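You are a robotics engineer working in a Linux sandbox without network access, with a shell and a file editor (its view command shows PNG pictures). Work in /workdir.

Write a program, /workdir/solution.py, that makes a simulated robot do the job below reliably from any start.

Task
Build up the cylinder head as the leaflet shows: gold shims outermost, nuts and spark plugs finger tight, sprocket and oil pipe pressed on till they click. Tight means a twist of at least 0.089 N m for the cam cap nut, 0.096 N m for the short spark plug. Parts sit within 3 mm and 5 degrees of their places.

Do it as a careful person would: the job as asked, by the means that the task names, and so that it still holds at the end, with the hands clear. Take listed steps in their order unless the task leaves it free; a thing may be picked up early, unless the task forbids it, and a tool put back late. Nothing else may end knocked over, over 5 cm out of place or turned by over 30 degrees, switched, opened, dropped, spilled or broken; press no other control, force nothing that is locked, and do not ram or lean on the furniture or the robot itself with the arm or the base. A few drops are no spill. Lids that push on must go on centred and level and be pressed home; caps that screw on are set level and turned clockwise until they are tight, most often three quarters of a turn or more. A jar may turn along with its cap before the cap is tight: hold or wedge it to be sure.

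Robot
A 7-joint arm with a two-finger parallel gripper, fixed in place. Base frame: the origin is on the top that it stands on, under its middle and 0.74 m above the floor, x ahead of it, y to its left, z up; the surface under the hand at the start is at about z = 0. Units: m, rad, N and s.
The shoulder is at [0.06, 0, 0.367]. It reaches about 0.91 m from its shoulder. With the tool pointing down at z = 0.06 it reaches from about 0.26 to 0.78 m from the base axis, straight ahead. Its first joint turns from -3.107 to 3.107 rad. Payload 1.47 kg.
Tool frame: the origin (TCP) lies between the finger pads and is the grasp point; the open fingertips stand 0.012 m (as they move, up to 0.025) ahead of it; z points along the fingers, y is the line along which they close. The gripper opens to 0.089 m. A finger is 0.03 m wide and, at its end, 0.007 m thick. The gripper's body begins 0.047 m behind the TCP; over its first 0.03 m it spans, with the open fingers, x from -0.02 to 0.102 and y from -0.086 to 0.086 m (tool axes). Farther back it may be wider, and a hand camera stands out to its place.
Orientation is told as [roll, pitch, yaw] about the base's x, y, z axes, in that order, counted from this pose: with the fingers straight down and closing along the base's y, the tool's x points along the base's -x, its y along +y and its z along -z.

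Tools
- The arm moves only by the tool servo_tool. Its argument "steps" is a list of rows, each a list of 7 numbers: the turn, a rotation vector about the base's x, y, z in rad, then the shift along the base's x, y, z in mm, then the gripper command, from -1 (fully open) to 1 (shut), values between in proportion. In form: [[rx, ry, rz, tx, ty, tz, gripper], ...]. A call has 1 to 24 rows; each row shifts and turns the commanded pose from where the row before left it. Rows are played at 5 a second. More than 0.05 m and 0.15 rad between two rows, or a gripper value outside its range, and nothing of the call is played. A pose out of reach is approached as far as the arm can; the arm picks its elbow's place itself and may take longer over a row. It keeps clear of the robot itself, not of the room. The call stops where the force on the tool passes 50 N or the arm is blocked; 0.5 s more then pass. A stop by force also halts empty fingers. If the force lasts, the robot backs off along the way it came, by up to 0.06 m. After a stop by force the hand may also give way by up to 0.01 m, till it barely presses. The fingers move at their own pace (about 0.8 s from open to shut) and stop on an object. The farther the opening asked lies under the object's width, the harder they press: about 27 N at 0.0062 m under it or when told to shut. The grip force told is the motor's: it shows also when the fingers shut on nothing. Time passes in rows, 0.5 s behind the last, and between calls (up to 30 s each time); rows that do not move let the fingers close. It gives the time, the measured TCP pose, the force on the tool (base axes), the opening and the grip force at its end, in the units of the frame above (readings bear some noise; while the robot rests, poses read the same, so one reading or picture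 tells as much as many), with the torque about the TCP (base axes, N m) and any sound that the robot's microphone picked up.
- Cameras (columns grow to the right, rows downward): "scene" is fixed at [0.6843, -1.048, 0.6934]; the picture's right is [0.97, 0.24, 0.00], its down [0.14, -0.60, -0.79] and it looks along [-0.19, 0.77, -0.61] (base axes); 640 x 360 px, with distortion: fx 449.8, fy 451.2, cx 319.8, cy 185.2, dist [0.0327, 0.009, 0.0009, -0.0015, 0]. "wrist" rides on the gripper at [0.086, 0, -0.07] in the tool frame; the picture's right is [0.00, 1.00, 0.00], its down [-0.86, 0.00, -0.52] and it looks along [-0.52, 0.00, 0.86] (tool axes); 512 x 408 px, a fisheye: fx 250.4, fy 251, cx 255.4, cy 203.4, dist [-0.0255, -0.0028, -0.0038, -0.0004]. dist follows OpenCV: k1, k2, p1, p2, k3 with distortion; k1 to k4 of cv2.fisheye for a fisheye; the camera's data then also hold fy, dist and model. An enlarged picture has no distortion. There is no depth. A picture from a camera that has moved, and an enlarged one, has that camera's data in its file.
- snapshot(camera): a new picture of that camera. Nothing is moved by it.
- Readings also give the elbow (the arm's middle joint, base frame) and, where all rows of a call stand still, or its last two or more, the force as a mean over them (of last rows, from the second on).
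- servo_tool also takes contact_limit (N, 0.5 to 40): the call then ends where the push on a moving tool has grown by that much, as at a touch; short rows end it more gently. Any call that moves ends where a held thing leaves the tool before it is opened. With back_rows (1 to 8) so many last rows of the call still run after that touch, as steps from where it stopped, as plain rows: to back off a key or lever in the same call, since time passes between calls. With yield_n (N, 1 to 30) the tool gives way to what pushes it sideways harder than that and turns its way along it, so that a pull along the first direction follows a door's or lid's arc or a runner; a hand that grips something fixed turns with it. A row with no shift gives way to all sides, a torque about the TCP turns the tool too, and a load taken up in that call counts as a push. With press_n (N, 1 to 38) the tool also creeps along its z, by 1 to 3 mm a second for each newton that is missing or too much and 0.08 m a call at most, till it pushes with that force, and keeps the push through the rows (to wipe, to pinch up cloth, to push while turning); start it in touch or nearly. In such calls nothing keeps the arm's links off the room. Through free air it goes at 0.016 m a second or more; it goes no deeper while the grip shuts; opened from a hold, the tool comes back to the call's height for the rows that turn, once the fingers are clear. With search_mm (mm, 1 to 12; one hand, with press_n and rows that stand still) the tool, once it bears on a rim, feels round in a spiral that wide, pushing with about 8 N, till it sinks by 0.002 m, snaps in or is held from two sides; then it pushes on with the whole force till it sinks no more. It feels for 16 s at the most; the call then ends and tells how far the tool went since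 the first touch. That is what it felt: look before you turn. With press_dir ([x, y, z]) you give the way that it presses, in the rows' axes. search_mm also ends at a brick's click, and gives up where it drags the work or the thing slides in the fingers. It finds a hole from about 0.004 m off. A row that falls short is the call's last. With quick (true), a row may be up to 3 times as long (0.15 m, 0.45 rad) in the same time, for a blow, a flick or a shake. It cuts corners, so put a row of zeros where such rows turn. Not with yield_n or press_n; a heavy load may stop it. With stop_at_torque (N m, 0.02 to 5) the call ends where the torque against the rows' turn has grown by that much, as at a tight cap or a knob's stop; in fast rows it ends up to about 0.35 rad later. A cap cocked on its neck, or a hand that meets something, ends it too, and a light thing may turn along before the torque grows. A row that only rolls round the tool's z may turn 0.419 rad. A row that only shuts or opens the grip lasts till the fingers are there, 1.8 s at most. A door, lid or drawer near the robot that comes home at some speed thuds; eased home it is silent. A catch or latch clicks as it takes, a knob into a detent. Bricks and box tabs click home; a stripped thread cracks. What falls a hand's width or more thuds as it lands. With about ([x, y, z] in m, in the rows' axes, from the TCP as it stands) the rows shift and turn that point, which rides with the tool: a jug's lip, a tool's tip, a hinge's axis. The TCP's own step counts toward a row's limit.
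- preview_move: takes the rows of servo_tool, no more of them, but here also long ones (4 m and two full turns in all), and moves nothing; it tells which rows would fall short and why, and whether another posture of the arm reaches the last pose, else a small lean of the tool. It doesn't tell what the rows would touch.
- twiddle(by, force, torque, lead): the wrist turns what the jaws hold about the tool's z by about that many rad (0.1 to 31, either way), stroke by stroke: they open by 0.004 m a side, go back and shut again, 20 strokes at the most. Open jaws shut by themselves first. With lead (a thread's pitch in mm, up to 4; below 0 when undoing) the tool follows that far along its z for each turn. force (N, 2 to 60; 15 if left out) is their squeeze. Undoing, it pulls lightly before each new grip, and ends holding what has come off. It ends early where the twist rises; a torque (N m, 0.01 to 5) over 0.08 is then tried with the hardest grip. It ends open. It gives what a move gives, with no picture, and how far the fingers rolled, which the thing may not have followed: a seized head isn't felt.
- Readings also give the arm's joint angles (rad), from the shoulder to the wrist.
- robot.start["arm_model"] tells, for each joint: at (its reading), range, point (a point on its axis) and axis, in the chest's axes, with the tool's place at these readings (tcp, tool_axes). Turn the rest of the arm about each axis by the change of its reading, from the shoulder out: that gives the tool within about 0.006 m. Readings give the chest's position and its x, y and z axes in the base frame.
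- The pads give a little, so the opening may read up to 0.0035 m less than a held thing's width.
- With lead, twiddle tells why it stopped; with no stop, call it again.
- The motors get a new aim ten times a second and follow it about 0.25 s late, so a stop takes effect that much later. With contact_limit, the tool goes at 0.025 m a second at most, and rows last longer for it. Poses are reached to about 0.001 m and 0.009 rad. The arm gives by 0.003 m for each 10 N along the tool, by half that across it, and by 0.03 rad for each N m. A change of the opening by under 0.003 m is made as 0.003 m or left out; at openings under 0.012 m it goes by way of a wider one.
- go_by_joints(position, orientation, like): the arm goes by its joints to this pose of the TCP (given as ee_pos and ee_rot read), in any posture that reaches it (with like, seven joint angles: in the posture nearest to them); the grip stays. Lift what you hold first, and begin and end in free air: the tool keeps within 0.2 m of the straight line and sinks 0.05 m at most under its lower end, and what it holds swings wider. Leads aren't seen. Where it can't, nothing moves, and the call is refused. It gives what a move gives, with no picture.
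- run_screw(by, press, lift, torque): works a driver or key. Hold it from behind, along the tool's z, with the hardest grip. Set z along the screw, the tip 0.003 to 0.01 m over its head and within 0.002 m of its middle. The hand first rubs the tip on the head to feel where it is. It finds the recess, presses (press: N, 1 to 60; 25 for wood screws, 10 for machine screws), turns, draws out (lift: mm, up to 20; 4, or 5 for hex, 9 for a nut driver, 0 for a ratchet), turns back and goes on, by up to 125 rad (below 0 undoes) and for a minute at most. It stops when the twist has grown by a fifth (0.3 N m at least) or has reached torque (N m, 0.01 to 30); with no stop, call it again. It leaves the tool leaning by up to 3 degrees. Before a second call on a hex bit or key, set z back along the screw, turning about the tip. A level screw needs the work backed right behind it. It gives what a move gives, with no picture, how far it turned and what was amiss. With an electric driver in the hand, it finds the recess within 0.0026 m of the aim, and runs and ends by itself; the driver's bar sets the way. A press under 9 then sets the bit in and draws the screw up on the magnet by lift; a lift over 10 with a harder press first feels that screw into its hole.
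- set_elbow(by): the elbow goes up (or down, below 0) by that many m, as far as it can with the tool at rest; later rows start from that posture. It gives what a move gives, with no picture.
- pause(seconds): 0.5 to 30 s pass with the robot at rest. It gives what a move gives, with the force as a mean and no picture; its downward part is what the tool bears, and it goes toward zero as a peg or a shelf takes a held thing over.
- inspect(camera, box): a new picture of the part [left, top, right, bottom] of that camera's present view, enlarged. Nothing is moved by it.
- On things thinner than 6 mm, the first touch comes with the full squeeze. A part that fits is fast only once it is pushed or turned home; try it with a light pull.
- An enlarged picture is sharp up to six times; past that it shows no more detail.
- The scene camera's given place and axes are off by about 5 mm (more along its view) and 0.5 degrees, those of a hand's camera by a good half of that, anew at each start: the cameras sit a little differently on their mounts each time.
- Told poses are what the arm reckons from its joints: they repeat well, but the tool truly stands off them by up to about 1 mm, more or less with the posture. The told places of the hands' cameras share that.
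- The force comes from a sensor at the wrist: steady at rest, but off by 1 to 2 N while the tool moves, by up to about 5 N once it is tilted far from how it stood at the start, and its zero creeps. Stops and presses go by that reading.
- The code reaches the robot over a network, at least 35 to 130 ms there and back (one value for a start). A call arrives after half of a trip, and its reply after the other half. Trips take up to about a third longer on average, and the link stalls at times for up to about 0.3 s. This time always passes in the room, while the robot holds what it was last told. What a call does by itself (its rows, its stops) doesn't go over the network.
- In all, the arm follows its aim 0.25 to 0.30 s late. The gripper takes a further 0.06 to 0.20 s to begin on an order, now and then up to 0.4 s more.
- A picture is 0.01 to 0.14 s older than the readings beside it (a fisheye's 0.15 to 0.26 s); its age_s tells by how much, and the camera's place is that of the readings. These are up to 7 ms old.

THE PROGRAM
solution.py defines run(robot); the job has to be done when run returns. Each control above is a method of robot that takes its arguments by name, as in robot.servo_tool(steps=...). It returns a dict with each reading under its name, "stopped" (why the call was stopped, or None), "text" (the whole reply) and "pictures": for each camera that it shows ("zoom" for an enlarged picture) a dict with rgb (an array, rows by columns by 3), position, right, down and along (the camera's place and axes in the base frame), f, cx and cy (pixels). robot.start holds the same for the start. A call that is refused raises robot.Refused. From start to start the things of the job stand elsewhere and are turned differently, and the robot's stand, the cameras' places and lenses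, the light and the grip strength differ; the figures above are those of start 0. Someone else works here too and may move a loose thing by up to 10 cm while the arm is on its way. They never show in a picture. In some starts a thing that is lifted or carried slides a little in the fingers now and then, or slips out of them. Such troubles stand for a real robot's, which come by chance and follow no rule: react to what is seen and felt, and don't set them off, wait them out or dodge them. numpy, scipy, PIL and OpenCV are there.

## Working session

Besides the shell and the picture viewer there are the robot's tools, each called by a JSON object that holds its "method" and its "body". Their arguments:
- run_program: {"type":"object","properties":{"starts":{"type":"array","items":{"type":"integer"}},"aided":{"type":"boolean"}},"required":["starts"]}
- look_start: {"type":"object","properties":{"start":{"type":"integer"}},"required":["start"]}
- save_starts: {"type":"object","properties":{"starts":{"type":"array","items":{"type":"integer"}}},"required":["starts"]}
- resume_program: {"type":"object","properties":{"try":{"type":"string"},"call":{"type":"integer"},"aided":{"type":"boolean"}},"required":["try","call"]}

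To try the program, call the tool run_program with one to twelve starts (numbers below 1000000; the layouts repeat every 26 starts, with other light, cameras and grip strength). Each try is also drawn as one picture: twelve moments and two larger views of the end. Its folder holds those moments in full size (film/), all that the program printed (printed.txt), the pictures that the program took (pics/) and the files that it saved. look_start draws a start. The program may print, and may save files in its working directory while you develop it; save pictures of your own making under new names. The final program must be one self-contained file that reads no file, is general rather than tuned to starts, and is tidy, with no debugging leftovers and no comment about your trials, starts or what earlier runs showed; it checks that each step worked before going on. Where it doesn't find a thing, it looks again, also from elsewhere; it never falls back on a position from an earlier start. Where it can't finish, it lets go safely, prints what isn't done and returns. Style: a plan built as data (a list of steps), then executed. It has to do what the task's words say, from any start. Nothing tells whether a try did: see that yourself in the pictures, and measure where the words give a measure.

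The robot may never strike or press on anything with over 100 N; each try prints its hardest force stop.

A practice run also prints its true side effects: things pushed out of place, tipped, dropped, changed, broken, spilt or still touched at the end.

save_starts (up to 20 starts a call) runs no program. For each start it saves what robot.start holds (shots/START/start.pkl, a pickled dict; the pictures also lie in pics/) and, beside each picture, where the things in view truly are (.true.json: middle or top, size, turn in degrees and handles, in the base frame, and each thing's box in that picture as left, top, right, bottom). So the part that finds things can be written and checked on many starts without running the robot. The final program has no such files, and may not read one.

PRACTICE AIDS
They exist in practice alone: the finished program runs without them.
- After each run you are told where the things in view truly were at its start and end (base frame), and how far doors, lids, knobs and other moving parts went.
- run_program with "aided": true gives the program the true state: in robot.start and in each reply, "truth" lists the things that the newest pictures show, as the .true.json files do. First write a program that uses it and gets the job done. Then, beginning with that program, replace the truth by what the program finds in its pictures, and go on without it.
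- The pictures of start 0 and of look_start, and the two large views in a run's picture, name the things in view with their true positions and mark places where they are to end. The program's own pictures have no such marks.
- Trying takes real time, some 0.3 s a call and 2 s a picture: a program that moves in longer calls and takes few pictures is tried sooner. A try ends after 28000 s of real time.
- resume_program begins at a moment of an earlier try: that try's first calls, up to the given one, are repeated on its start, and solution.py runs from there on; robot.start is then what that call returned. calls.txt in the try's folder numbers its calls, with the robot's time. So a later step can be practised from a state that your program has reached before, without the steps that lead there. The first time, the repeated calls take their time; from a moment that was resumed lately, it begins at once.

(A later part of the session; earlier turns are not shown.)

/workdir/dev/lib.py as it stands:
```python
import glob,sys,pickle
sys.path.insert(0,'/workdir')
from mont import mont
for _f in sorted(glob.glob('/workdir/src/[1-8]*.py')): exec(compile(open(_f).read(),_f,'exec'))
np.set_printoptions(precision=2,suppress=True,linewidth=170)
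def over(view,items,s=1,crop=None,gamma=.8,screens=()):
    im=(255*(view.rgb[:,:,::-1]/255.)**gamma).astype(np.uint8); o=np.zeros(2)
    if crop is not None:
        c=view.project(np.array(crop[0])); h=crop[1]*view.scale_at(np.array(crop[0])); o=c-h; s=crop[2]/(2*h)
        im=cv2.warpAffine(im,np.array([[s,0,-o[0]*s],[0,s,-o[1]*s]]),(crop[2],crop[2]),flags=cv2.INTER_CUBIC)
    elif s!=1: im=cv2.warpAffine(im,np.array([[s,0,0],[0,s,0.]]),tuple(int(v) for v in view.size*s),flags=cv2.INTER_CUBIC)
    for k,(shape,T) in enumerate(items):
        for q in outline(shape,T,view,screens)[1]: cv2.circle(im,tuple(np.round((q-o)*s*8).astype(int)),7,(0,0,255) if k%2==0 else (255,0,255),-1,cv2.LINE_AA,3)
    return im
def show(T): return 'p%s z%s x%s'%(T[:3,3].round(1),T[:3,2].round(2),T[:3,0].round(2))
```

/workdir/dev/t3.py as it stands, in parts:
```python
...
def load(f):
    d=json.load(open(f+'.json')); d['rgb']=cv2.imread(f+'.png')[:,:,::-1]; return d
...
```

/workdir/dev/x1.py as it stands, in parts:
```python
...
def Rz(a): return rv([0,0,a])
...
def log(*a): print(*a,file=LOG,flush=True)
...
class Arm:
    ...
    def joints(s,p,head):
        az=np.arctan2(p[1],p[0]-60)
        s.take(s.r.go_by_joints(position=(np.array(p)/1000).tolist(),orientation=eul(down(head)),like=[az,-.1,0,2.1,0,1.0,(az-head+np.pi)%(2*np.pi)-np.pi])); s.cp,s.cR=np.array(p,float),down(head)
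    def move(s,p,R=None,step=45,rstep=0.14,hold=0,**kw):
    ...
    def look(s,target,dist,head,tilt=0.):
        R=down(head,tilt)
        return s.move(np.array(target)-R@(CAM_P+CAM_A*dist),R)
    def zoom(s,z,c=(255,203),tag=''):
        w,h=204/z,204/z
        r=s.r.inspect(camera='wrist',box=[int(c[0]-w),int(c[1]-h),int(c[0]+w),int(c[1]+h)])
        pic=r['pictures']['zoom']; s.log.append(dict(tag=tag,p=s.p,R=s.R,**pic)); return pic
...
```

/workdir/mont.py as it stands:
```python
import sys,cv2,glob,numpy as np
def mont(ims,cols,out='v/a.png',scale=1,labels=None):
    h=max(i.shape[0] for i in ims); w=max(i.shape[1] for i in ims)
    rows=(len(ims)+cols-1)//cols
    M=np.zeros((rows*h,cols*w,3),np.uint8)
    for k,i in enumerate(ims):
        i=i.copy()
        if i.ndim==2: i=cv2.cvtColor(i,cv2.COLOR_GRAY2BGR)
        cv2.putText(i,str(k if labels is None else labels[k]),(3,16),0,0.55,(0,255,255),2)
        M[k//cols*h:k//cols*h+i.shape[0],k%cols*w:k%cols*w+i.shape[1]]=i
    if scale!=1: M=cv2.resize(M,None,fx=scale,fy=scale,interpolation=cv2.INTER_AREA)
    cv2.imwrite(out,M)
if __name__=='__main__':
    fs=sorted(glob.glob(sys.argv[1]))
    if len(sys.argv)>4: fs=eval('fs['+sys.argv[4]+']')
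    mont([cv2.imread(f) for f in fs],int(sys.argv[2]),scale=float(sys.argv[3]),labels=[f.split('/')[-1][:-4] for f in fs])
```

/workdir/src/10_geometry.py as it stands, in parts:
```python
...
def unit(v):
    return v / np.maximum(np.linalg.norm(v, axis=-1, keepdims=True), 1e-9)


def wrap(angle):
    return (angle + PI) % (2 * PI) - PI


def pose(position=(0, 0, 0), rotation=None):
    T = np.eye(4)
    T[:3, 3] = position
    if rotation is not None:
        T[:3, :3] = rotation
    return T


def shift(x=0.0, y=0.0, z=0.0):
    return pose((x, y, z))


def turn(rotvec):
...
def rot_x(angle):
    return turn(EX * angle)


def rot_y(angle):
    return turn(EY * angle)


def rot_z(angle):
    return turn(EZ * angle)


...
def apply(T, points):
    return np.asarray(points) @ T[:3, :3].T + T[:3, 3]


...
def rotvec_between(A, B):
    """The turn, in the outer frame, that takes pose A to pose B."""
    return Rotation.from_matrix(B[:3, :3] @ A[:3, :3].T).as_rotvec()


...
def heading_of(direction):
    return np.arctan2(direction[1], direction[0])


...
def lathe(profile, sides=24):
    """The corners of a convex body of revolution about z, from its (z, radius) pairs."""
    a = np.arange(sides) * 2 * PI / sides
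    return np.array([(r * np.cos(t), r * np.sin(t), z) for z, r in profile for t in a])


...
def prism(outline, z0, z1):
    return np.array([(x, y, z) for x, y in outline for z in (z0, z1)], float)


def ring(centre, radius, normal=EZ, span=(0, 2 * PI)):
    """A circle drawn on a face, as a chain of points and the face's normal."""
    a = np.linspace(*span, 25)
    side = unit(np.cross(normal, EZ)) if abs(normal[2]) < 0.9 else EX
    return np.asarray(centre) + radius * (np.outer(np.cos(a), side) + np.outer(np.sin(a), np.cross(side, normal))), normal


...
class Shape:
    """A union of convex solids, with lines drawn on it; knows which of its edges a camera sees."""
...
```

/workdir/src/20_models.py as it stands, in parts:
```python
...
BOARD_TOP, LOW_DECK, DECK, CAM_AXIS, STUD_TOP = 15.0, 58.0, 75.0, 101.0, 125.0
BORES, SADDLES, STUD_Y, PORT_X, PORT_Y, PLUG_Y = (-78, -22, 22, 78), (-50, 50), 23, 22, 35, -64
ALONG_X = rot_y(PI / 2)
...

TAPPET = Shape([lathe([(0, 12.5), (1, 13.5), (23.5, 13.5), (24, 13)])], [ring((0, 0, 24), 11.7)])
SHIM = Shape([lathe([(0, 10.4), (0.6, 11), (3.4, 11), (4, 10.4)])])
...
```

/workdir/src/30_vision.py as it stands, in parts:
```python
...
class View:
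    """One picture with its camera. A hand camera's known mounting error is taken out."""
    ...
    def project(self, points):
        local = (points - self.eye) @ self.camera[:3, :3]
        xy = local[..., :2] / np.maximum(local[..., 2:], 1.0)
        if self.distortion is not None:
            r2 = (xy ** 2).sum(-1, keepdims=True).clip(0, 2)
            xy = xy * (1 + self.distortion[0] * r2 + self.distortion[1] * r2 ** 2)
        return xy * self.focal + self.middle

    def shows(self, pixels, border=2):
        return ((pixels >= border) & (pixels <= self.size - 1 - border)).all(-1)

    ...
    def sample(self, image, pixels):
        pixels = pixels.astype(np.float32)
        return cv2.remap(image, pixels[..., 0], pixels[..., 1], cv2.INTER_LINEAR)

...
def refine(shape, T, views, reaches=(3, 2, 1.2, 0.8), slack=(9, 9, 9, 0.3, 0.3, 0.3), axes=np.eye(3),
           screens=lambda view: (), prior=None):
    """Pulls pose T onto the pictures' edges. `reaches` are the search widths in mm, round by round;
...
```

View /workdir/v/a.png

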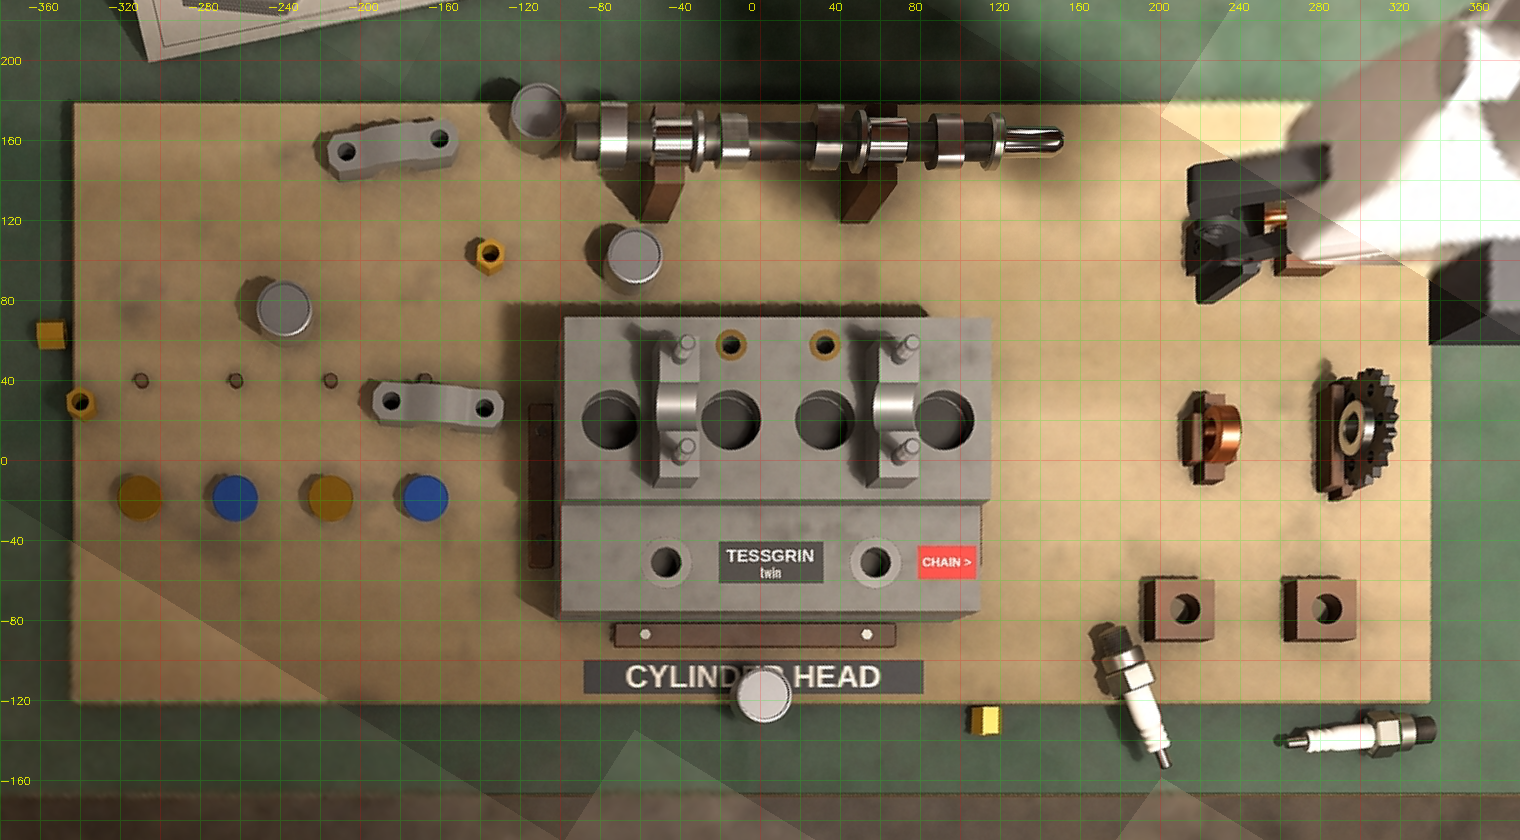

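```bash
cd /workdir
cat dev/x1.py > solution.py; cat >> solution.py <<'E'
def run(robot):
    a=Arm(robot)
    a.joints([420,-200,300],-0.5); a.look([458,-270,75],200,-1.57,0.2)
    def rec(tag): a.zoom(2,tag=tag); a.log[-1].update(cp=a.cp,cR=a.cR,q=a.last['joint angles'])
    rec('arrive'); a.move(a.cp); rec('hold')
    for i in range(8): a.move(a.cp+[.25,0,0]); rec('x')
    for i in range(5): a.move(a.cp+[-.25,0,0]); rec('-x')
    for i in range(4): a.move(a.cp+[0,0,-.25]); rec('-z')
    for i in range(3):
        a.move(a.cp+[0,0,40]); a.move(a.cp+[0,0,-40]); rec('updown')
    for i in range(3):
        a.move(a.cp+[0,0,40],Rz(1)@a.cR); a.move(a.cp+[0,0,-40],Rz(-1)@a.cR,hold=i*2); rec('turn')
    pickle.dump(a.log,open('log.pkl','wb'))
E
cat > dev/t4.py <<'E'
from lib import *
L=pickle.load(open('/workdir/runs/009_start1/log.pkl','rb'))
M=shift(1.2,-1.6,-.3)@turn(np.array([1.3,-1.05,-3.2])/1000)
H=shift(458.6,-270.2,0)@rot_z(PI/2)
CAM=pose((86.3,0,-69.4),np.column_stack([[0,1,0],[-.8553,0,-.5182],[-.5182,0,.8553]]))
for p in L:
    v=View(p,M); f=refine(HEAD,H,[v],(3,2,1.5,1,1)); tool=v.told@inv(CAM); vis=H@inv(f.pose)@tool
    c=p['cp']; print(p['tag'].ljust(7),'cmd',c-L[0]['cp'],'ee-cmd',p['p']-c,'cam-cmd',tool[:3,3]-c,'vis-cmd',vis[:3,3]-c,round(f.match,2))
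E
```

```text
(no output)
```

{"method": "run_program", "body": {"starts": [1]}}

```text
start 1: the program ran to its end; ended at 44 s after 57 calls; force stops 0; side effects: none; picture: runs/009_start1/film.png
truly, at the start (base frame, m): bucket tappet middle [0.395, -0.503, 0.027], turned -99.0 degrees; gold valve shim middle [0.485, -0.575, 0.025], turned 90.0 degrees; bucket tappet middle [0.369, -0.332, 0.027], turned 49.0 degrees; blue valve shim middle [0.485, -0.528, 0.025], turned 90.0 degrees; bucket tappet middle [0.299, -0.379, 0.027], turned -2.0 degrees; blue valve shim middle [0.485, -0.434, 0.025], turned 90.0 degrees; bucket tappet middle [0.583, -0.269, 0.027], turned 125.0 degrees; gold valve shim middle [0.485, -0.481, 0.025], turned 90.0 degrees; twin camshaft middle [0.327, -0.251, 0.075], turned -79.0 degrees; cam bearing cap middle [0.44, -0.428, 0.025], turned -4.0 degrees; cam bearing cap middle [0.313, -0.45, 0.025], turned 8.0 degrees; thrust spacer middle [0.455, -0.045, 0.035], turned -180.0 degrees; cam cap nut middle [0.399, -0.621, 0.007], turned -153.0 degrees; cam cap nut middle [0.438, -0.604, 0.022], turned -146.0 degrees; cam cap nut middle [0.365, -0.402, 0.022], turned 87.0 degrees; cam cap nut middle [0.593, -0.15, 0.007], turned 89.0 degrees
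truly, at the end (base frame, m): bucket tappet middle [0.395, -0.503, 0.027], turned -99.0 degrees; gold valve shim middle [0.485, -0.575, 0.025], turned 90.0 degrees; bucket tappet middle [0.369, -0.332, 0.027], turned 49.0 degrees; blue valve shim middle [0.485, -0.528, 0.025], turned 90.0 degrees; bucket tappet middle [0.299, -0.379, 0.027], turned -2.0 degrees; blue valve shim middle [0.485, -0.434, 0.025], turned 90.0 degrees; bucket tappet middle [0.583, -0.269, 0.027], turned 125.0 degrees; gold valve shim middle [0.485, -0.481, 0.025], turned 90.0 degrees; twin camshaft middle [0.327, -0.251, 0.075], turned -79.0 degrees; cam bearing cap middle [0.44, -0.428, 0.025], turned -4.0 degrees; cam bearing cap middle [0.313, -0.45, 0.025], turned 8.0 degrees; thrust spacer middle [0.455, -0.045, 0.035], turned -180.0 degrees; cam cap nut middle [0.399, -0.621, 0.007], turned -153.0 degrees; cam cap nut middle [0.438, -0.604, 0.022], turned -146.0 degrees; cam cap nut middle [0.365, -0.402, 0.022], turned 87.0 degrees; cam cap nut middle [0.593, -0.15, 0.007], turned 89.0 degrees
```

```bash
cd /workdir/dev; python3 t4.py
```

```text
arrive  cmd [0. 0. 0.] ee-cmd [-0.3  -0.09 -0.09] cam-cmd [-0.22 -0.26 -0.43] vis-cmd [ 0.06  0.26 -2.11] 0.81
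hold    cmd [0. 0. 0.] ee-cmd [-0.5   0.21  0.21] cam-cmd [-0.32 -0.2  -0.15] vis-cmd [-0.33  0.74 -1.86] 0.8
x       cmd [0.25 0.   0.  ] ee-cmd [-0.05 -0.39  0.01] cam-cmd [ 0.33 -0.28 -0.24] vis-cmd [ 0.17  0.27 -2.02] 0.8
x       cmd [0.5 0.  0. ] ee-cmd [-0.2  -0.49  0.11] cam-cmd [ 0.1  -0.3  -0.15] vis-cmd [ 0.01  0.2  -1.89] 0.81
x       cmd [0.75 0.   0.  ] ee-cmd [-0.55 -0.39  0.11] cam-cmd [-0.16 -0.29 -0.15] vis-cmd [-0.26  0.22 -1.94] 0.81
x       cmd [1. 0. 0.] ee-cmd [-0.8  -0.49  0.11] cam-cmd [-0.41 -0.3  -0.15] vis-cmd [-0.5   0.23 -1.93] 0.81
x       cmd [1.25 0.   0.  ] ee-cmd [-1.05 -0.49  0.11] cam-cmd [-0.66 -0.3  -0.15] vis-cmd [-0.75  0.21 -1.92] 0.81
x       cmd [1.5 0.  0. ] ee-cmd [-1.3  -0.49  0.11] cam-cmd [-0.91 -0.3  -0.15] vis-cmd [-1.    0.22 -1.93] 0.8
x       cmd [1.75 0.   0.  ] ee-cmd [-0.45 -0.99  0.01] cam-cmd [-0.38 -1.21 -0.56] vis-cmd [-0.37 -0.34 -2.02] 0.81
x       cmd [2. 0. 0.] ee-cmd [-0.7  -0.99  0.11] cam-cmd [-0.61 -1.21 -0.57] vis-cmd [-0.63 -0.35 -1.97] 0.81
-x      cmd [1.75 0.   0.  ] ee-cmd [-0.45 -0.99  0.01] cam-cmd [-0.37 -1.21 -0.56] vis-cmd [-0.39 -0.33 -1.99] 0.81
-x      cmd [1.5 0.  0. ] ee-cmd [-0.2  -0.99  0.01] cam-cmd [-0.12 -1.11 -0.56] vis-cmd [-0.12 -0.31 -1.99] 0.81
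-x      cmd [1.25 0.   0.  ] ee-cmd [-1.05 -0.19 -0.09] cam-cmd [-0.67 -0.5  -0.26] vis-cmd [-0.76  0.22 -1.98] 0.8
-x      cmd [1. 0. 0.] ee-cmd [-0.7  -0.29 -0.09] cam-cmd [-0.33 -0.49 -0.25] vis-cmd [-0.49  0.24 -2.03] 0.81
-x      cmd [0.75 0.   0.  ] ee-cmd [-0.45 -0.19 -0.09] cam-cmd [-0.08 -0.5  -0.25] vis-cmd [-0.24  0.21 -2.01] 0.81
-z      cmd [ 0.75  0.   -0.25] ee-cmd [-0.45 -0.29  0.16] cam-cmd [-0.08 -0.5  -0.  ] vis-cmd [-0.23  0.22 -1.76] 0.81
-z      cmd [ 0.75  0.   -0.5 ] ee-cmd [-0.55 -0.29  0.41] cam-cmd [-0.08 -0.49  0.25] vis-cmd [-0.23  0.24 -1.52] 0.81
-z      cmd [ 0.75  0.   -0.75] ee-cmd [-0.45 -0.19  0.66] cam-cmd [-0.07 -0.5   0.5 ] vis-cmd [-0.24  0.21 -1.25] 0.81
-z      cmd [ 0.75  0.   -1.  ] ee-cmd [-0.45 -0.19  0.91] cam-cmd [-0.08 -0.49  0.75] vis-cmd [-0.22  0.23 -1.01] 0.81
updown  cmd [ 0.75  0.   -1.  ] ee-cmd [-0.75 -0.39  0.21] cam-cmd [-0.53 -0.48 -0.44] vis-cmd [ 0.03 -0.24 -1.21] 0.81
updown  cmd [ 0.75  0.   -1.  ] ee-cmd [-0.15 -0.39  1.01] cam-cmd [-0.05 -0.3   0.05] vis-cmd [ 0.29  0.16 -0.86] 0.81
updown  cmd [ 0.75  0.   -1.  ] ee-cmd [-0.55 -0.59  0.51] cam-cmd [-0.79 -0.55 -0.12] vis-cmd [ 0.22 -0.08 -0.22] 0.81
turn    cmd [ 0.75  0.   -1.  ] ee-cmd [-0.45 -0.69  0.71] cam-cmd [ 0.16 -0.65  0.52] vis-cmd [-0.41  0.27 -1.66] 0.81
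turn    cmd [ 0.75  0.   -1.  ] ee-cmd [-0.05 -0.49  0.31] cam-cmd [ 0.18 -0.88 -0.12] vis-cmd [ 0.15 -0.04 -1.84] 0.8
turn    cmd [ 0.75  0.   -1.  ] ee-cmd [-1.15 -0.69  0.81] cam-cmd [-0.58 -0.77  0.59] vis-cmd [-0.83  0.03 -1.28] 0.8
```

```bash
cd /workdir
cd src; python3 - <<'E'
s=open('20_models.py').read()
a=s.index('TAPPET =')
s=s[:a]+'''BOARD_X, BOARD_Y, TABLE_EDGE = (-340, 340), (-126, 174), -172
POSTS = (-305, -258, -211, -164)
BOARD = Shape([box(BOARD_X, BOARD_Y, (0, BOARD_TOP))], spacing=10)
FIXTURES = Shape(
    [rod(BOARD_TOP, 22, 3.6, 8) + (x, 34, 0) for x in POSTS]
    + [rod(BOARD_TOP, 23, 7.5, 12) + (x, -26, 0) for x in POSTS]
    + [box((s * 100, s * 112), (-60, 22), (BOARD_TOP, 23)) for s in (-1, 1)]
    + [box((-70, 70), y, (BOARD_TOP, 23)) for y in ((-99, -87), (48, 60))]
    + [box((x - 16, x + 16), (-100, -69), (BOARD_TOP, 31)) for x in (210, 280)]
    + [box((x - 7, x + 7), (114, 150), (BOARD_TOP, 72)) for x in SADDLES]
    + [box((x - 12, x + 12), (87, 111), (BOARD_TOP, 28.5)) for x in (228, 272)]
    + [box((214, 236), (-8, 16), (BOARD_TOP, 27)), box((220, 230), (-19, 27), (BOARD_TOP, 27))]
    + [box((280, 300), (-22, 30), (BOARD_TOP, 31)), box((287, 293), (-28, 36), (BOARD_TOP, 31))], spacing=3)
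NAME_PLATE = Shape([box((-85, 85), (-122, -104), (BOARD_TOP - 0.2, BOARD_TOP + 0.1))])

# Leaflet frame: x along its foot, y toward its back.
LEAFLET_LEAN = rot_x(np.radians(50))
LEAFLET = Shape([apply(LEAFLET_LEAN, box((-210, 210), (0, 297), (-1, 1)))], spacing=6)

TAPPET = Shape([lathe([(0, 12.2), (1.4, 13.5), (23.5, 13.5), (24, 12.9)])], [ring((0, 0, 24), 12.15)])
SHIM = Shape([lathe([(0, 10.4), (0.6, 11), (3.4, 11), (4, 10.4)])])
NUT = Shape([rod(0, 13, 7.5, 6)], [ring((0, 0, 13), 4.3), ring((0, 0, 0), 4.3, -EZ)], spacing=1)
CAP = Shape(
    [prism([(sx * x, sy * y) for x, y in ((32, 4), (28, 9)) for sx in (-1, 1) for sy in (-1, 1)], 0, 16),
     np.vstack([box((-15.5, 15.5), (-9, 9), (15.4,)), box((-9.1, 9.1), (-9, 9), (19,))])],
    [ring((s * STUD_Y, 0, z), 4.55, n) for s in (-1, 1) for z, n in ((16, EZ), (0, -EZ))]
    + [ring((0, s * 9, 0), 11.2, s * EY, (0, PI)) for s in (-1, 1)])
PLUG = Shape([lathe([(0, 5.8), (1, 6.8), (13, 6.8)]), rod(12, 21, 10), rod(20, 31, 12, 6),
              lathe([(30, 6.3), (46, 6.3), (63.5, 5)]), rod(62.5, 72, 2.8, 12)])
SPACER = Shape([lathe([(-5, 13.3), (-4.3, 14), (4.3, 14), (5, 13.3)])], [ring((0, 0, s * 5), 7.6, s * EZ) for s in (-1, 1)])
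SPROCKET = Shape([rod(-7, 7, 12.3), rod(-2.2, 2.2, 26)], [ring((0, 0, s * 7), 7.8, s * EZ) for s in (-1, 1)])
PIPE = Shape(
    [rod(0, 38, 3.5, 12) + (s * PORT_X, 0, 0) for s in (-1, 1)]
    + [lathe([(8, 6.4), (13.5, 6.4), (14.5, 5.4)], 16) + (s * PORT_X, 0, 0) for s in (-1, 1)]
    + [apply(shift(z=47) @ ALONG_X, points)
       for points in (rod(-14, 14, 3.5, 12), lathe([(-9, 5.4), (-8.2, 6.2), (8.2, 6.2), (9, 5.4)]))])
CAMSHAFT = Shape(
    [rod(-96, 101, 8.5), rod(100, 104, 13), lathe([(103, 7), (129, 7), (133, 4.5)])]
    + [rod(x - 9, x + 9, 11) for x in SADDLES] + [rod(s * 36, s * 40, 14.5) for s in (-1, 1)]
    + [rod(x - 6, x + 6, 12.5) for x in BORES], spacing=2.5)

'''
open('20_models.py','w').write(s)
E
cat > 40_hand.py <<'E'

# ---------------------------------------------------------------- the arm and its hand

FULL_OPENING = 88.8
TOOL_AT_ZERO = pose(rotation=np.diag([-1.0, 1, -1]))
CAMERA = pose((86.3, 0, -69.4), np.column_stack([(0, 1, 0), (-0.8553, 0, -0.5182), (-0.5182, 0, 0.8553)]))


class Setback(Exception):
    """A try did not work, and another may."""


def downward(heading, tilt=0.0):
    """Fingers down, the camera's side toward `heading` and lifted by `tilt`."""
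    return rot_z(heading) @ rot_y(-tilt) @ rot_x(PI)


def finger_reach(opening):
    return float(np.interp(opening, (35, 50, 70, FULL_OPENING), (25, 23.2, 19, 12.6)))


def hand_boxes(narrow, wide):
    """Boxes (low corner, high corner) around the hand while its opening lies between the two."""
    tip, back, a, b = finger_reach(narrow), finger_reach(wide) - 43, narrow / 2, wide / 2
    fingers = [((-15, a, back), (15, b + 7, tip)), ((-11, a, back), (11, b + 12.5, tip - 6)),
               ((-14, a, -50), (14, b + 22, tip - 41)), ((-14, a, -90), (14, min(b + 45, 78), tip - 50))]
    mirrored = [((lo[0], -hi[1], lo[2]), (hi[0], -lo[1], hi[2])) for lo, hi in fingers]
    body = [((-22, -54, -62), (22, 54, -47)), ((-30, -54, -85), (30, 54, -60)), ((-38, -54, -150), (38, 54, -80)),
            ((66, -22, -108), (106, 22, -52)), ((30, -10, -125), (80, 10, -78)), ((-62, -25, -125), (-30, 25, -70)),
            ((-45, -45, -295), (45, 45, -150))]
    return np.array(fingers + mirrored + body, float)


def fingers_shape(opening):
    boxes = hand_boxes(opening, opening)[[0, 1, 2, 4, 5, 6]] + [[-0.7], [0.7]]
    return Shape([box(*b.T) for b in boxes], spacing=50)


class Kinematics:
    def __init__(self, start):
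        model = start["arm_model"]
        chest = pose(np.array(start["chest position"]) * 1000, np.array(start["chest axes"]).T)
        self.zero, self.limits = np.array(model["at"]), np.array(model["range"])
        self.points = apply(chest, np.array(model["point"]) * 1000)
        self.axes = unit(np.array(model["axis"]) @ chest[:3, :3].T)
        self.tool = chest @ pose(np.array(model["tcp"]) * 1000, np.array(model["tool_axes"]).T)
        self.shoulder = self.points[1]
        upper, fore = np.linalg.norm(self.points[[3, 4]] - self.points[[1, 3]], axis=1)
        self.span = upper + fore

    def forward(self, joints):
        T, points, axes = np.eye(4), [], []
        for point, axis, angle in zip(self.points, self.axes, joints - self.zero):
            points.append(apply(T, point))
            axes.append(T[:3, :3] @ axis)
            step = turn(axis * angle)
            step[:3, 3] = point - step[:3, :3] @ point
            T = T @ step
        return T @ self.tool, np.array(points), np.array(axes)

    def outward(self, point):
        return heading_of(point - self.shoulder)

    def stretch(self, T):
        """Roughly how far the wrist is from the shoulder, as a share of the arm's length."""
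        z = T[..., :3, 2]
        flange = T[..., :3, 3] - 247 * z - self.shoulder
        across = flange - (flange * z).sum(-1, keepdims=True) * z
        return np.linalg.norm(flange - 76 * unit(across), axis=-1) / self.span

    def solve(self, T, seed=None):
        """Joint angles with the elbow up and room to spare in every joint, or None."""
        if self.stretch(T) > 0.985:
            return None
        facing = self.outward(apply(T, (0, 0, -200)))
        q = np.array([facing, 0.3, 0, 1.7, 0, 1.0, 0]) if seed is None else seed.copy()
        for _ in range(40):
            tool, points, axes = self.forward(q)
            error = np.r_[T[:3, 3] - tool[:3, 3], 300 * rotvec_between(tool, T), -10 * q[2], -3 * q[4]]
            J = np.vstack([np.cross(axes, tool[:3, 3] - points).T, 300 * axes.T, 10 * np.eye(7)[2], 3 * np.eye(7)[4]])
            step = np.linalg.solve(J.T @ J + 60 * np.eye(7), J.T @ error)
            q += step * min(1, 0.5 / max(np.abs(step).max(), 1e-9))
            if np.abs(step).max() < 2e-3:
                break
        q[6] = wrap(q[6])
        room = np.minimum(q - self.limits[:, 0], self.limits[:, 1] - q)
        return q if np.linalg.norm(error[:6]) < 2 and (room > (0.1, 0.1, 0.1, 0.06, 0.1, 0.1, 0.2)).all() else None


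class Hand:
    """Moves the tool and keeps the newest readings. `aim` is the pose last commanded."""

    def __init__(self, robot):
        self.robot = robot
        self.arm = Kinematics(robot.start)
        self.lens = robot.start["pictures"]["wrist"]
        self.mounting = np.eye(4)
        self.command = -1.0
        self.read(robot.start)
        self.aim = self.tool

    def read(self, reply):
        self.tool = pose(np.array(reply["ee_pos"]) * 1000, Rotation.from_euler("xyz", reply["ee_rot"]).as_matrix()) @ TOOL_AT_ZERO
        self.joints = np.array(reply["joint angles"])
        self.opening = reply["opening"] * 1000
        self.force, self.torque = np.array(reply["contact_force"]), np.array(reply["ft_torque"])
        self.text = reply["text"]
        self.stopped = bool(reply["stopped"]) or "out of reach" in self.text

    def follow(self, path, rests=0, **options):
        """Plays one row for each pose. Tells whether the last one was reached without a stop."""
        path = list(path) + list(path[-1:] or [self.aim]) * rests
        for start in range(0, len(path), 24):
            rows = []
            for T in path[start:start + 24]:
                rows.append([*map(float, rotvec_between(self.aim, T)), *map(float, T[:3, 3] - self.aim[:3, 3]), self.command])
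                self.aim = T
            self.read(self.robot.servo_tool(steps=rows, **options))
            if self.stopped:
                self.aim = self.tool
                return False
        return True

    def line(self, goal, pace=45.0, rests=0, **options):
        return self.follow(between(self.aim, goal, pace), rests, **options)

    def settle(self, goal):
        """In free air: makes up for what the commanded pose has drifted from the measured one."""
        if np.linalg.norm(self.tool[:3, 3] - self.aim[:3, 3]) > 1.5 or np.linalg.norm(rotvec_between(self.tool, self.aim)) > 0.012:
            self.aim = self.tool
            self.line(goal, rests=1)

    def by_joints(self, goal, joints):
        angles = Rotation.from_matrix((goal @ inv(TOOL_AT_ZERO))[:3, :3]).as_euler("xyz")
        self.read(self.robot.go_by_joints(position=(goal[:3, 3] / 1000).tolist(), orientation=angles.tolist(), like=joints.tolist()))
        self.aim = self.tool

    def set_opening(self, opening):
        self.command = float(np.clip(1 - 2 * opening / FULL_OPENING, -1, 1))
        self.follow([], rests=1)
        return self.opening

    def picture(self, point, radius):
        """An enlarged picture of the ball of that radius around the point."""
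        local = apply(inv(self.tool @ CAMERA @ self.mounting), point)
        angle = np.arctan2(np.linalg.norm(local[:2]), local[2])
        bent = angle * (1 + sum(k * angle ** (2 * i + 2) for i, k in enumerate(self.lens["dist"])))
        middle = unit(local[:2]) * bent * self.lens["f"] + (self.lens["cx"], self.lens["cy"])
        half = max(36.0, self.lens["f"] * np.arctan(radius / np.linalg.norm(local)))
        size = np.array(self.lens["rgb"].shape[1::-1])
        middle = np.clip(middle, 20, size - 20)
        corners = np.clip([middle - half, middle + half], 0, size).round().ravel()
        reply = self.robot.inspect(camera="wrist", box=[int(c) for c in corners])
        view = View(reply["pictures"]["zoom"], self.mounting)
        view.tool = view.told @ inv(CAMERA)
        return view


def between(A, B, pace=45.0, spin=0.0):
    """Poses from A to B, a row apart. `spin` is a turn about the vertical that the way has to make."""
    rest = rotvec_between(rot_z(spin) @ A, B)
    way = B[:3, 3] - A[:3, 3]
    n = int(max(np.linalg.norm(way) / pace, (abs(spin) + np.linalg.norm(rest)) / 0.14)) + 1
    return [pose(A[:3, 3] + way * s, (rot_z(spin * s) @ turn(apply(rot_z(-spin), rest) * s) @ A)[:3, :3])
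            for s in np.arange(1, n + 1) / n]

E
cat > 50_bench.py <<'E'

# ---------------------------------------------------------------- the bench: what stands where, and free ways

def colours(rgb):
    """Brightness, warmth (red over blue) and greenness, the last two free of the light's strength."""
    r, g, b = np.moveaxis(np.log(rgb.astype(np.float32) + 6), -1, 0)
    return (r + g + b) / 3, r - b, g - (r + b) / 2 - 0.25 * (r - b)


def grid(x, y, z, spacing):
    a, b = np.meshgrid(np.arange(x[0], x[1], spacing), np.arange(y[0], y[1], spacing))
    return np.stack([a, b, np.full(a.shape, float(z))], -1)


def top_view(view, points):
    pixels = view.project(points)
    return view.sample(view.rgb, pixels), view.shows(pixels)


def find_board(view):
    """The head frame, roughly: a wooden board with the grey head on it and blue shims at one end, on a green mat."""
    cell = 5.0
    area = grid((-400, 1300), (-1250, 1250), BOARD_TOP, cell)
    rgb, seen = top_view(view, area)
    bright, warm, green = colours(rgb)
    cast = np.median(green[seen])
    mat = seen * np.clip((green - cast) / 0.08, 0, 1)
    lit = np.clip((bright - np.percentile(bright[seen], 40)) / 0.3, 0, 1)
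    wood = seen * (1 - mat) * lit * np.clip((warm - np.median(warm[mat > 0.8]) - 0.35) / 0.15, 0, 1)
    blue = seen * np.clip((-warm - 0.4) / 0.3, 0, 1)
    layers = [m.astype(np.float32) for m in (wood, mat, blue)]
    local = grid((-420, 421), (-420, 421), 0, cell)
    best = (-np.inf, None)
    for heading in np.radians(np.arange(0, 360, 2.5)):
        x, y = np.moveaxis(apply(rot_z(-heading), local), -1, 0)[:2]
        beyond = np.maximum(np.abs(x) - BOARD_X[1], np.maximum(BOARD_Y[0] - y, y - BOARD_Y[1]))
        head = (np.abs(x) < 95) & (y > -80) & (y < 40)
        board, band = (beyond < 0) & ((np.abs(x) > 140) | (y > 90)), (beyond > 0) & (beyond < 40)
        shims = (np.abs(x - np.mean(POSTS)) < 90) & (np.abs(y + 26) < 20)
        patterns = (1.0 * board - band - 0.5 * head, 1.0 * band - board - head, 12.0 * shims)
        score = sum(cv2.matchTemplate(layer, pattern.astype(np.float32), cv2.TM_CCORR) for layer, pattern in zip(layers, patterns))
        row, column = np.unravel_index(score.argmax(), score.shape)
        if score.max() > best[0]:
            middle = area[row + len(local) // 2, column + len(local) // 2]
            best = score.max(), shift(*middle[:2]) @ rot_z(heading)
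    return best[1]

E
cd ../dev; cat > t5.py <<'E'
from lib import *
from truth import *
import time
for s in range(26):
    if s==2: continue
    st=pickle.load(open(f'/workdir/shots/{s}/start.pkl','rb')); t=time.time()
    H=find_board(View(st['pictures']['scene'])); E=inv(trueH(s))@H
    print(s,E[:2,3].round(0),np.degrees(heading_of(E[:,0])).round(1),end=' | ')
print(time.time()-t)
E
cat > truth.py <<'E'
import json,numpy as np
def things(s):
    T={}
    for c in ['scene','wrist']:
        for t in json.load(open(f'/workdir/shots/{s%26}/pics/000_{c}.true.json'))['things']: T[(t['name'],tuple(t['centre']))]=t
    return list(T.values())
def trueH(s):
    sh=[t for t in things(s) if 'shim' in t['name']]; a=np.radians(sh[0]['yaw']); H=np.eye(4)
    H[:2,:2]=[[np.cos(a),-np.sin(a)],[np.sin(a),np.cos(a)]]; H[:2,3]=np.mean([t['centre'][:2] for t in sh],0)*1000+H[:2,:2]@[234.5,26]
    return H
E
python3 t5.py
```

```text
0 [975. 299.] 22.5 | 1 [-10.   4.] -0.0 | 3 [-5. -1.] -0.0 | 4 [15. 14.] -0.0 | 5 [-5.  9.] -0.0 | 6 [  0. -11.] -0.0 | 7 [-20.   9.] 0.0 | 8 [ 5. 17.] 0.0 | 9 [ 5. -6.] -0.0 | 10 [ 1. -8.] 0.0 | 11 [0. 4.] -0.0 | 12 [2. 7.] -0.0 | 13 [-5.  4.] -0.0 | 14 [-15.  -6.] -0.0 | 15 [-5. -6.] -0.0 | 16 [ 0. -1.] -0.0 | 17 [ 0. -1.] 2.5 | 18 [ 0. -6.] -0.0 | 19 [-15.   4.] -0.0 | 20 [-12.  -1.] -0.0 | 21 [0. 4.] -0.0 | 22 [ 5. -1.] -0.0 | 23 [-16.  -5.] -0.0 | 24 [ 0. -1.] -0.0 | 25 [-10.  -1.] -0.0 | 0.6666953563690186
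```

```bash
cd /workdir && ls -la . src dev && wc -l src/*
```

```text
.:
total 52
drwxr-xr-x  9 agent agent 4096 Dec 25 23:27 .
drwxr-xr-x 22 root  root  4096 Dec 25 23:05 ..
drwxr-xr-x  2 agent agent 4096 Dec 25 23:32 dev
-rw-r--r--  1 agent agent  851 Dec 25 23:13 mont.py
drwxr-xr-x  2 agent agent 4096 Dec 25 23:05 pics
drwxr-xr-x  9 agent agent 4096 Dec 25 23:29 runs
drwxr-xr-x 27 agent agent 4096 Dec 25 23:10 shots
-rw-r--r--  1 agent agent 3474 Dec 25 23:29 solution.py
drwxr-xr-x  2 agent agent 4096 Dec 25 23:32 src
drwxr-xr-x  3 agent agent 4096 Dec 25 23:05 start0
-rw-r--r--  1 agent agent 1029 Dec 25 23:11 tab.py
drwxr-xr-x  2 agent agent 4096 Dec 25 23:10 v

dev:
total 72
drwxr-xr-x 2 agent agent 4096 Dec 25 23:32 .
drwxr-xr-x 9 agent agent 4096 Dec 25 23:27 ..
-rw-r--r-- 1 agent agent  438 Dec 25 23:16 g1.py
-rw-r--r-- 1 agent agent 1015 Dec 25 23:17 g2.pkl
-rw-r--r-- 1 agent agent 1860 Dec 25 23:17 g2.py
-rw-r--r-- 1 agent agent  847 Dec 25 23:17 g3.py
-rw-r--r-- 1 agent agent 1228 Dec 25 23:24 g4.py
-rw-r--r-- 1 agent agent  995 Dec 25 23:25 g5.py
-rw-r--r-- 1 agent agent 2875 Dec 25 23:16 geo.py
-rw-r--r-- 1 agent agent 1037 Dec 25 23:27 lib.py
-rw-r--r-- 1 agent agent 1067 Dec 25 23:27 t1.py
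-rw-r--r-- 1 agent agent 3119 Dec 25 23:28 t2.py
-rw-r--r-- 1 agent agent 2064 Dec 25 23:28 t3.py
-rw-r--r-- 1 agent agent  511 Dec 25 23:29 t4.py
-rw-r--r-- 1 agent agent  338 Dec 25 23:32 t5.py
-rw-r--r-- 1 agent agent  493 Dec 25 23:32 truth.py
-rw-r--r-- 1 agent agent 2781 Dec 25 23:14 x0.py
-rw-r--r-- 1 agent agent 2799 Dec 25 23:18 x1.py

src:
total 44
drwxr-xr-x 2 agent agent 4096 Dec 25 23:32 .
drwxr-xr-x 9 agent agent 4096 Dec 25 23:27 ..
-rw-r--r-- 1 agent agent 6119 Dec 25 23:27 10_geometry.py
-rw-r--r-- 1 agent agent 3929 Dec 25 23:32 20_models.py
-rw-r--r-- 1 agent agent 8824 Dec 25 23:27 30_vision.py
-rw-r--r-- 1 agent agent 8031 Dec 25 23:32 40_hand.py
-rw-r--r-- 1 agent agent 2364 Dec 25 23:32 50_bench.py
  171 src/10_geometry.py
   60 src/20_models.py
  180 src/30_vision.py
  166 src/40_hand.py
   47 src/50_bench.py
  624 total
```

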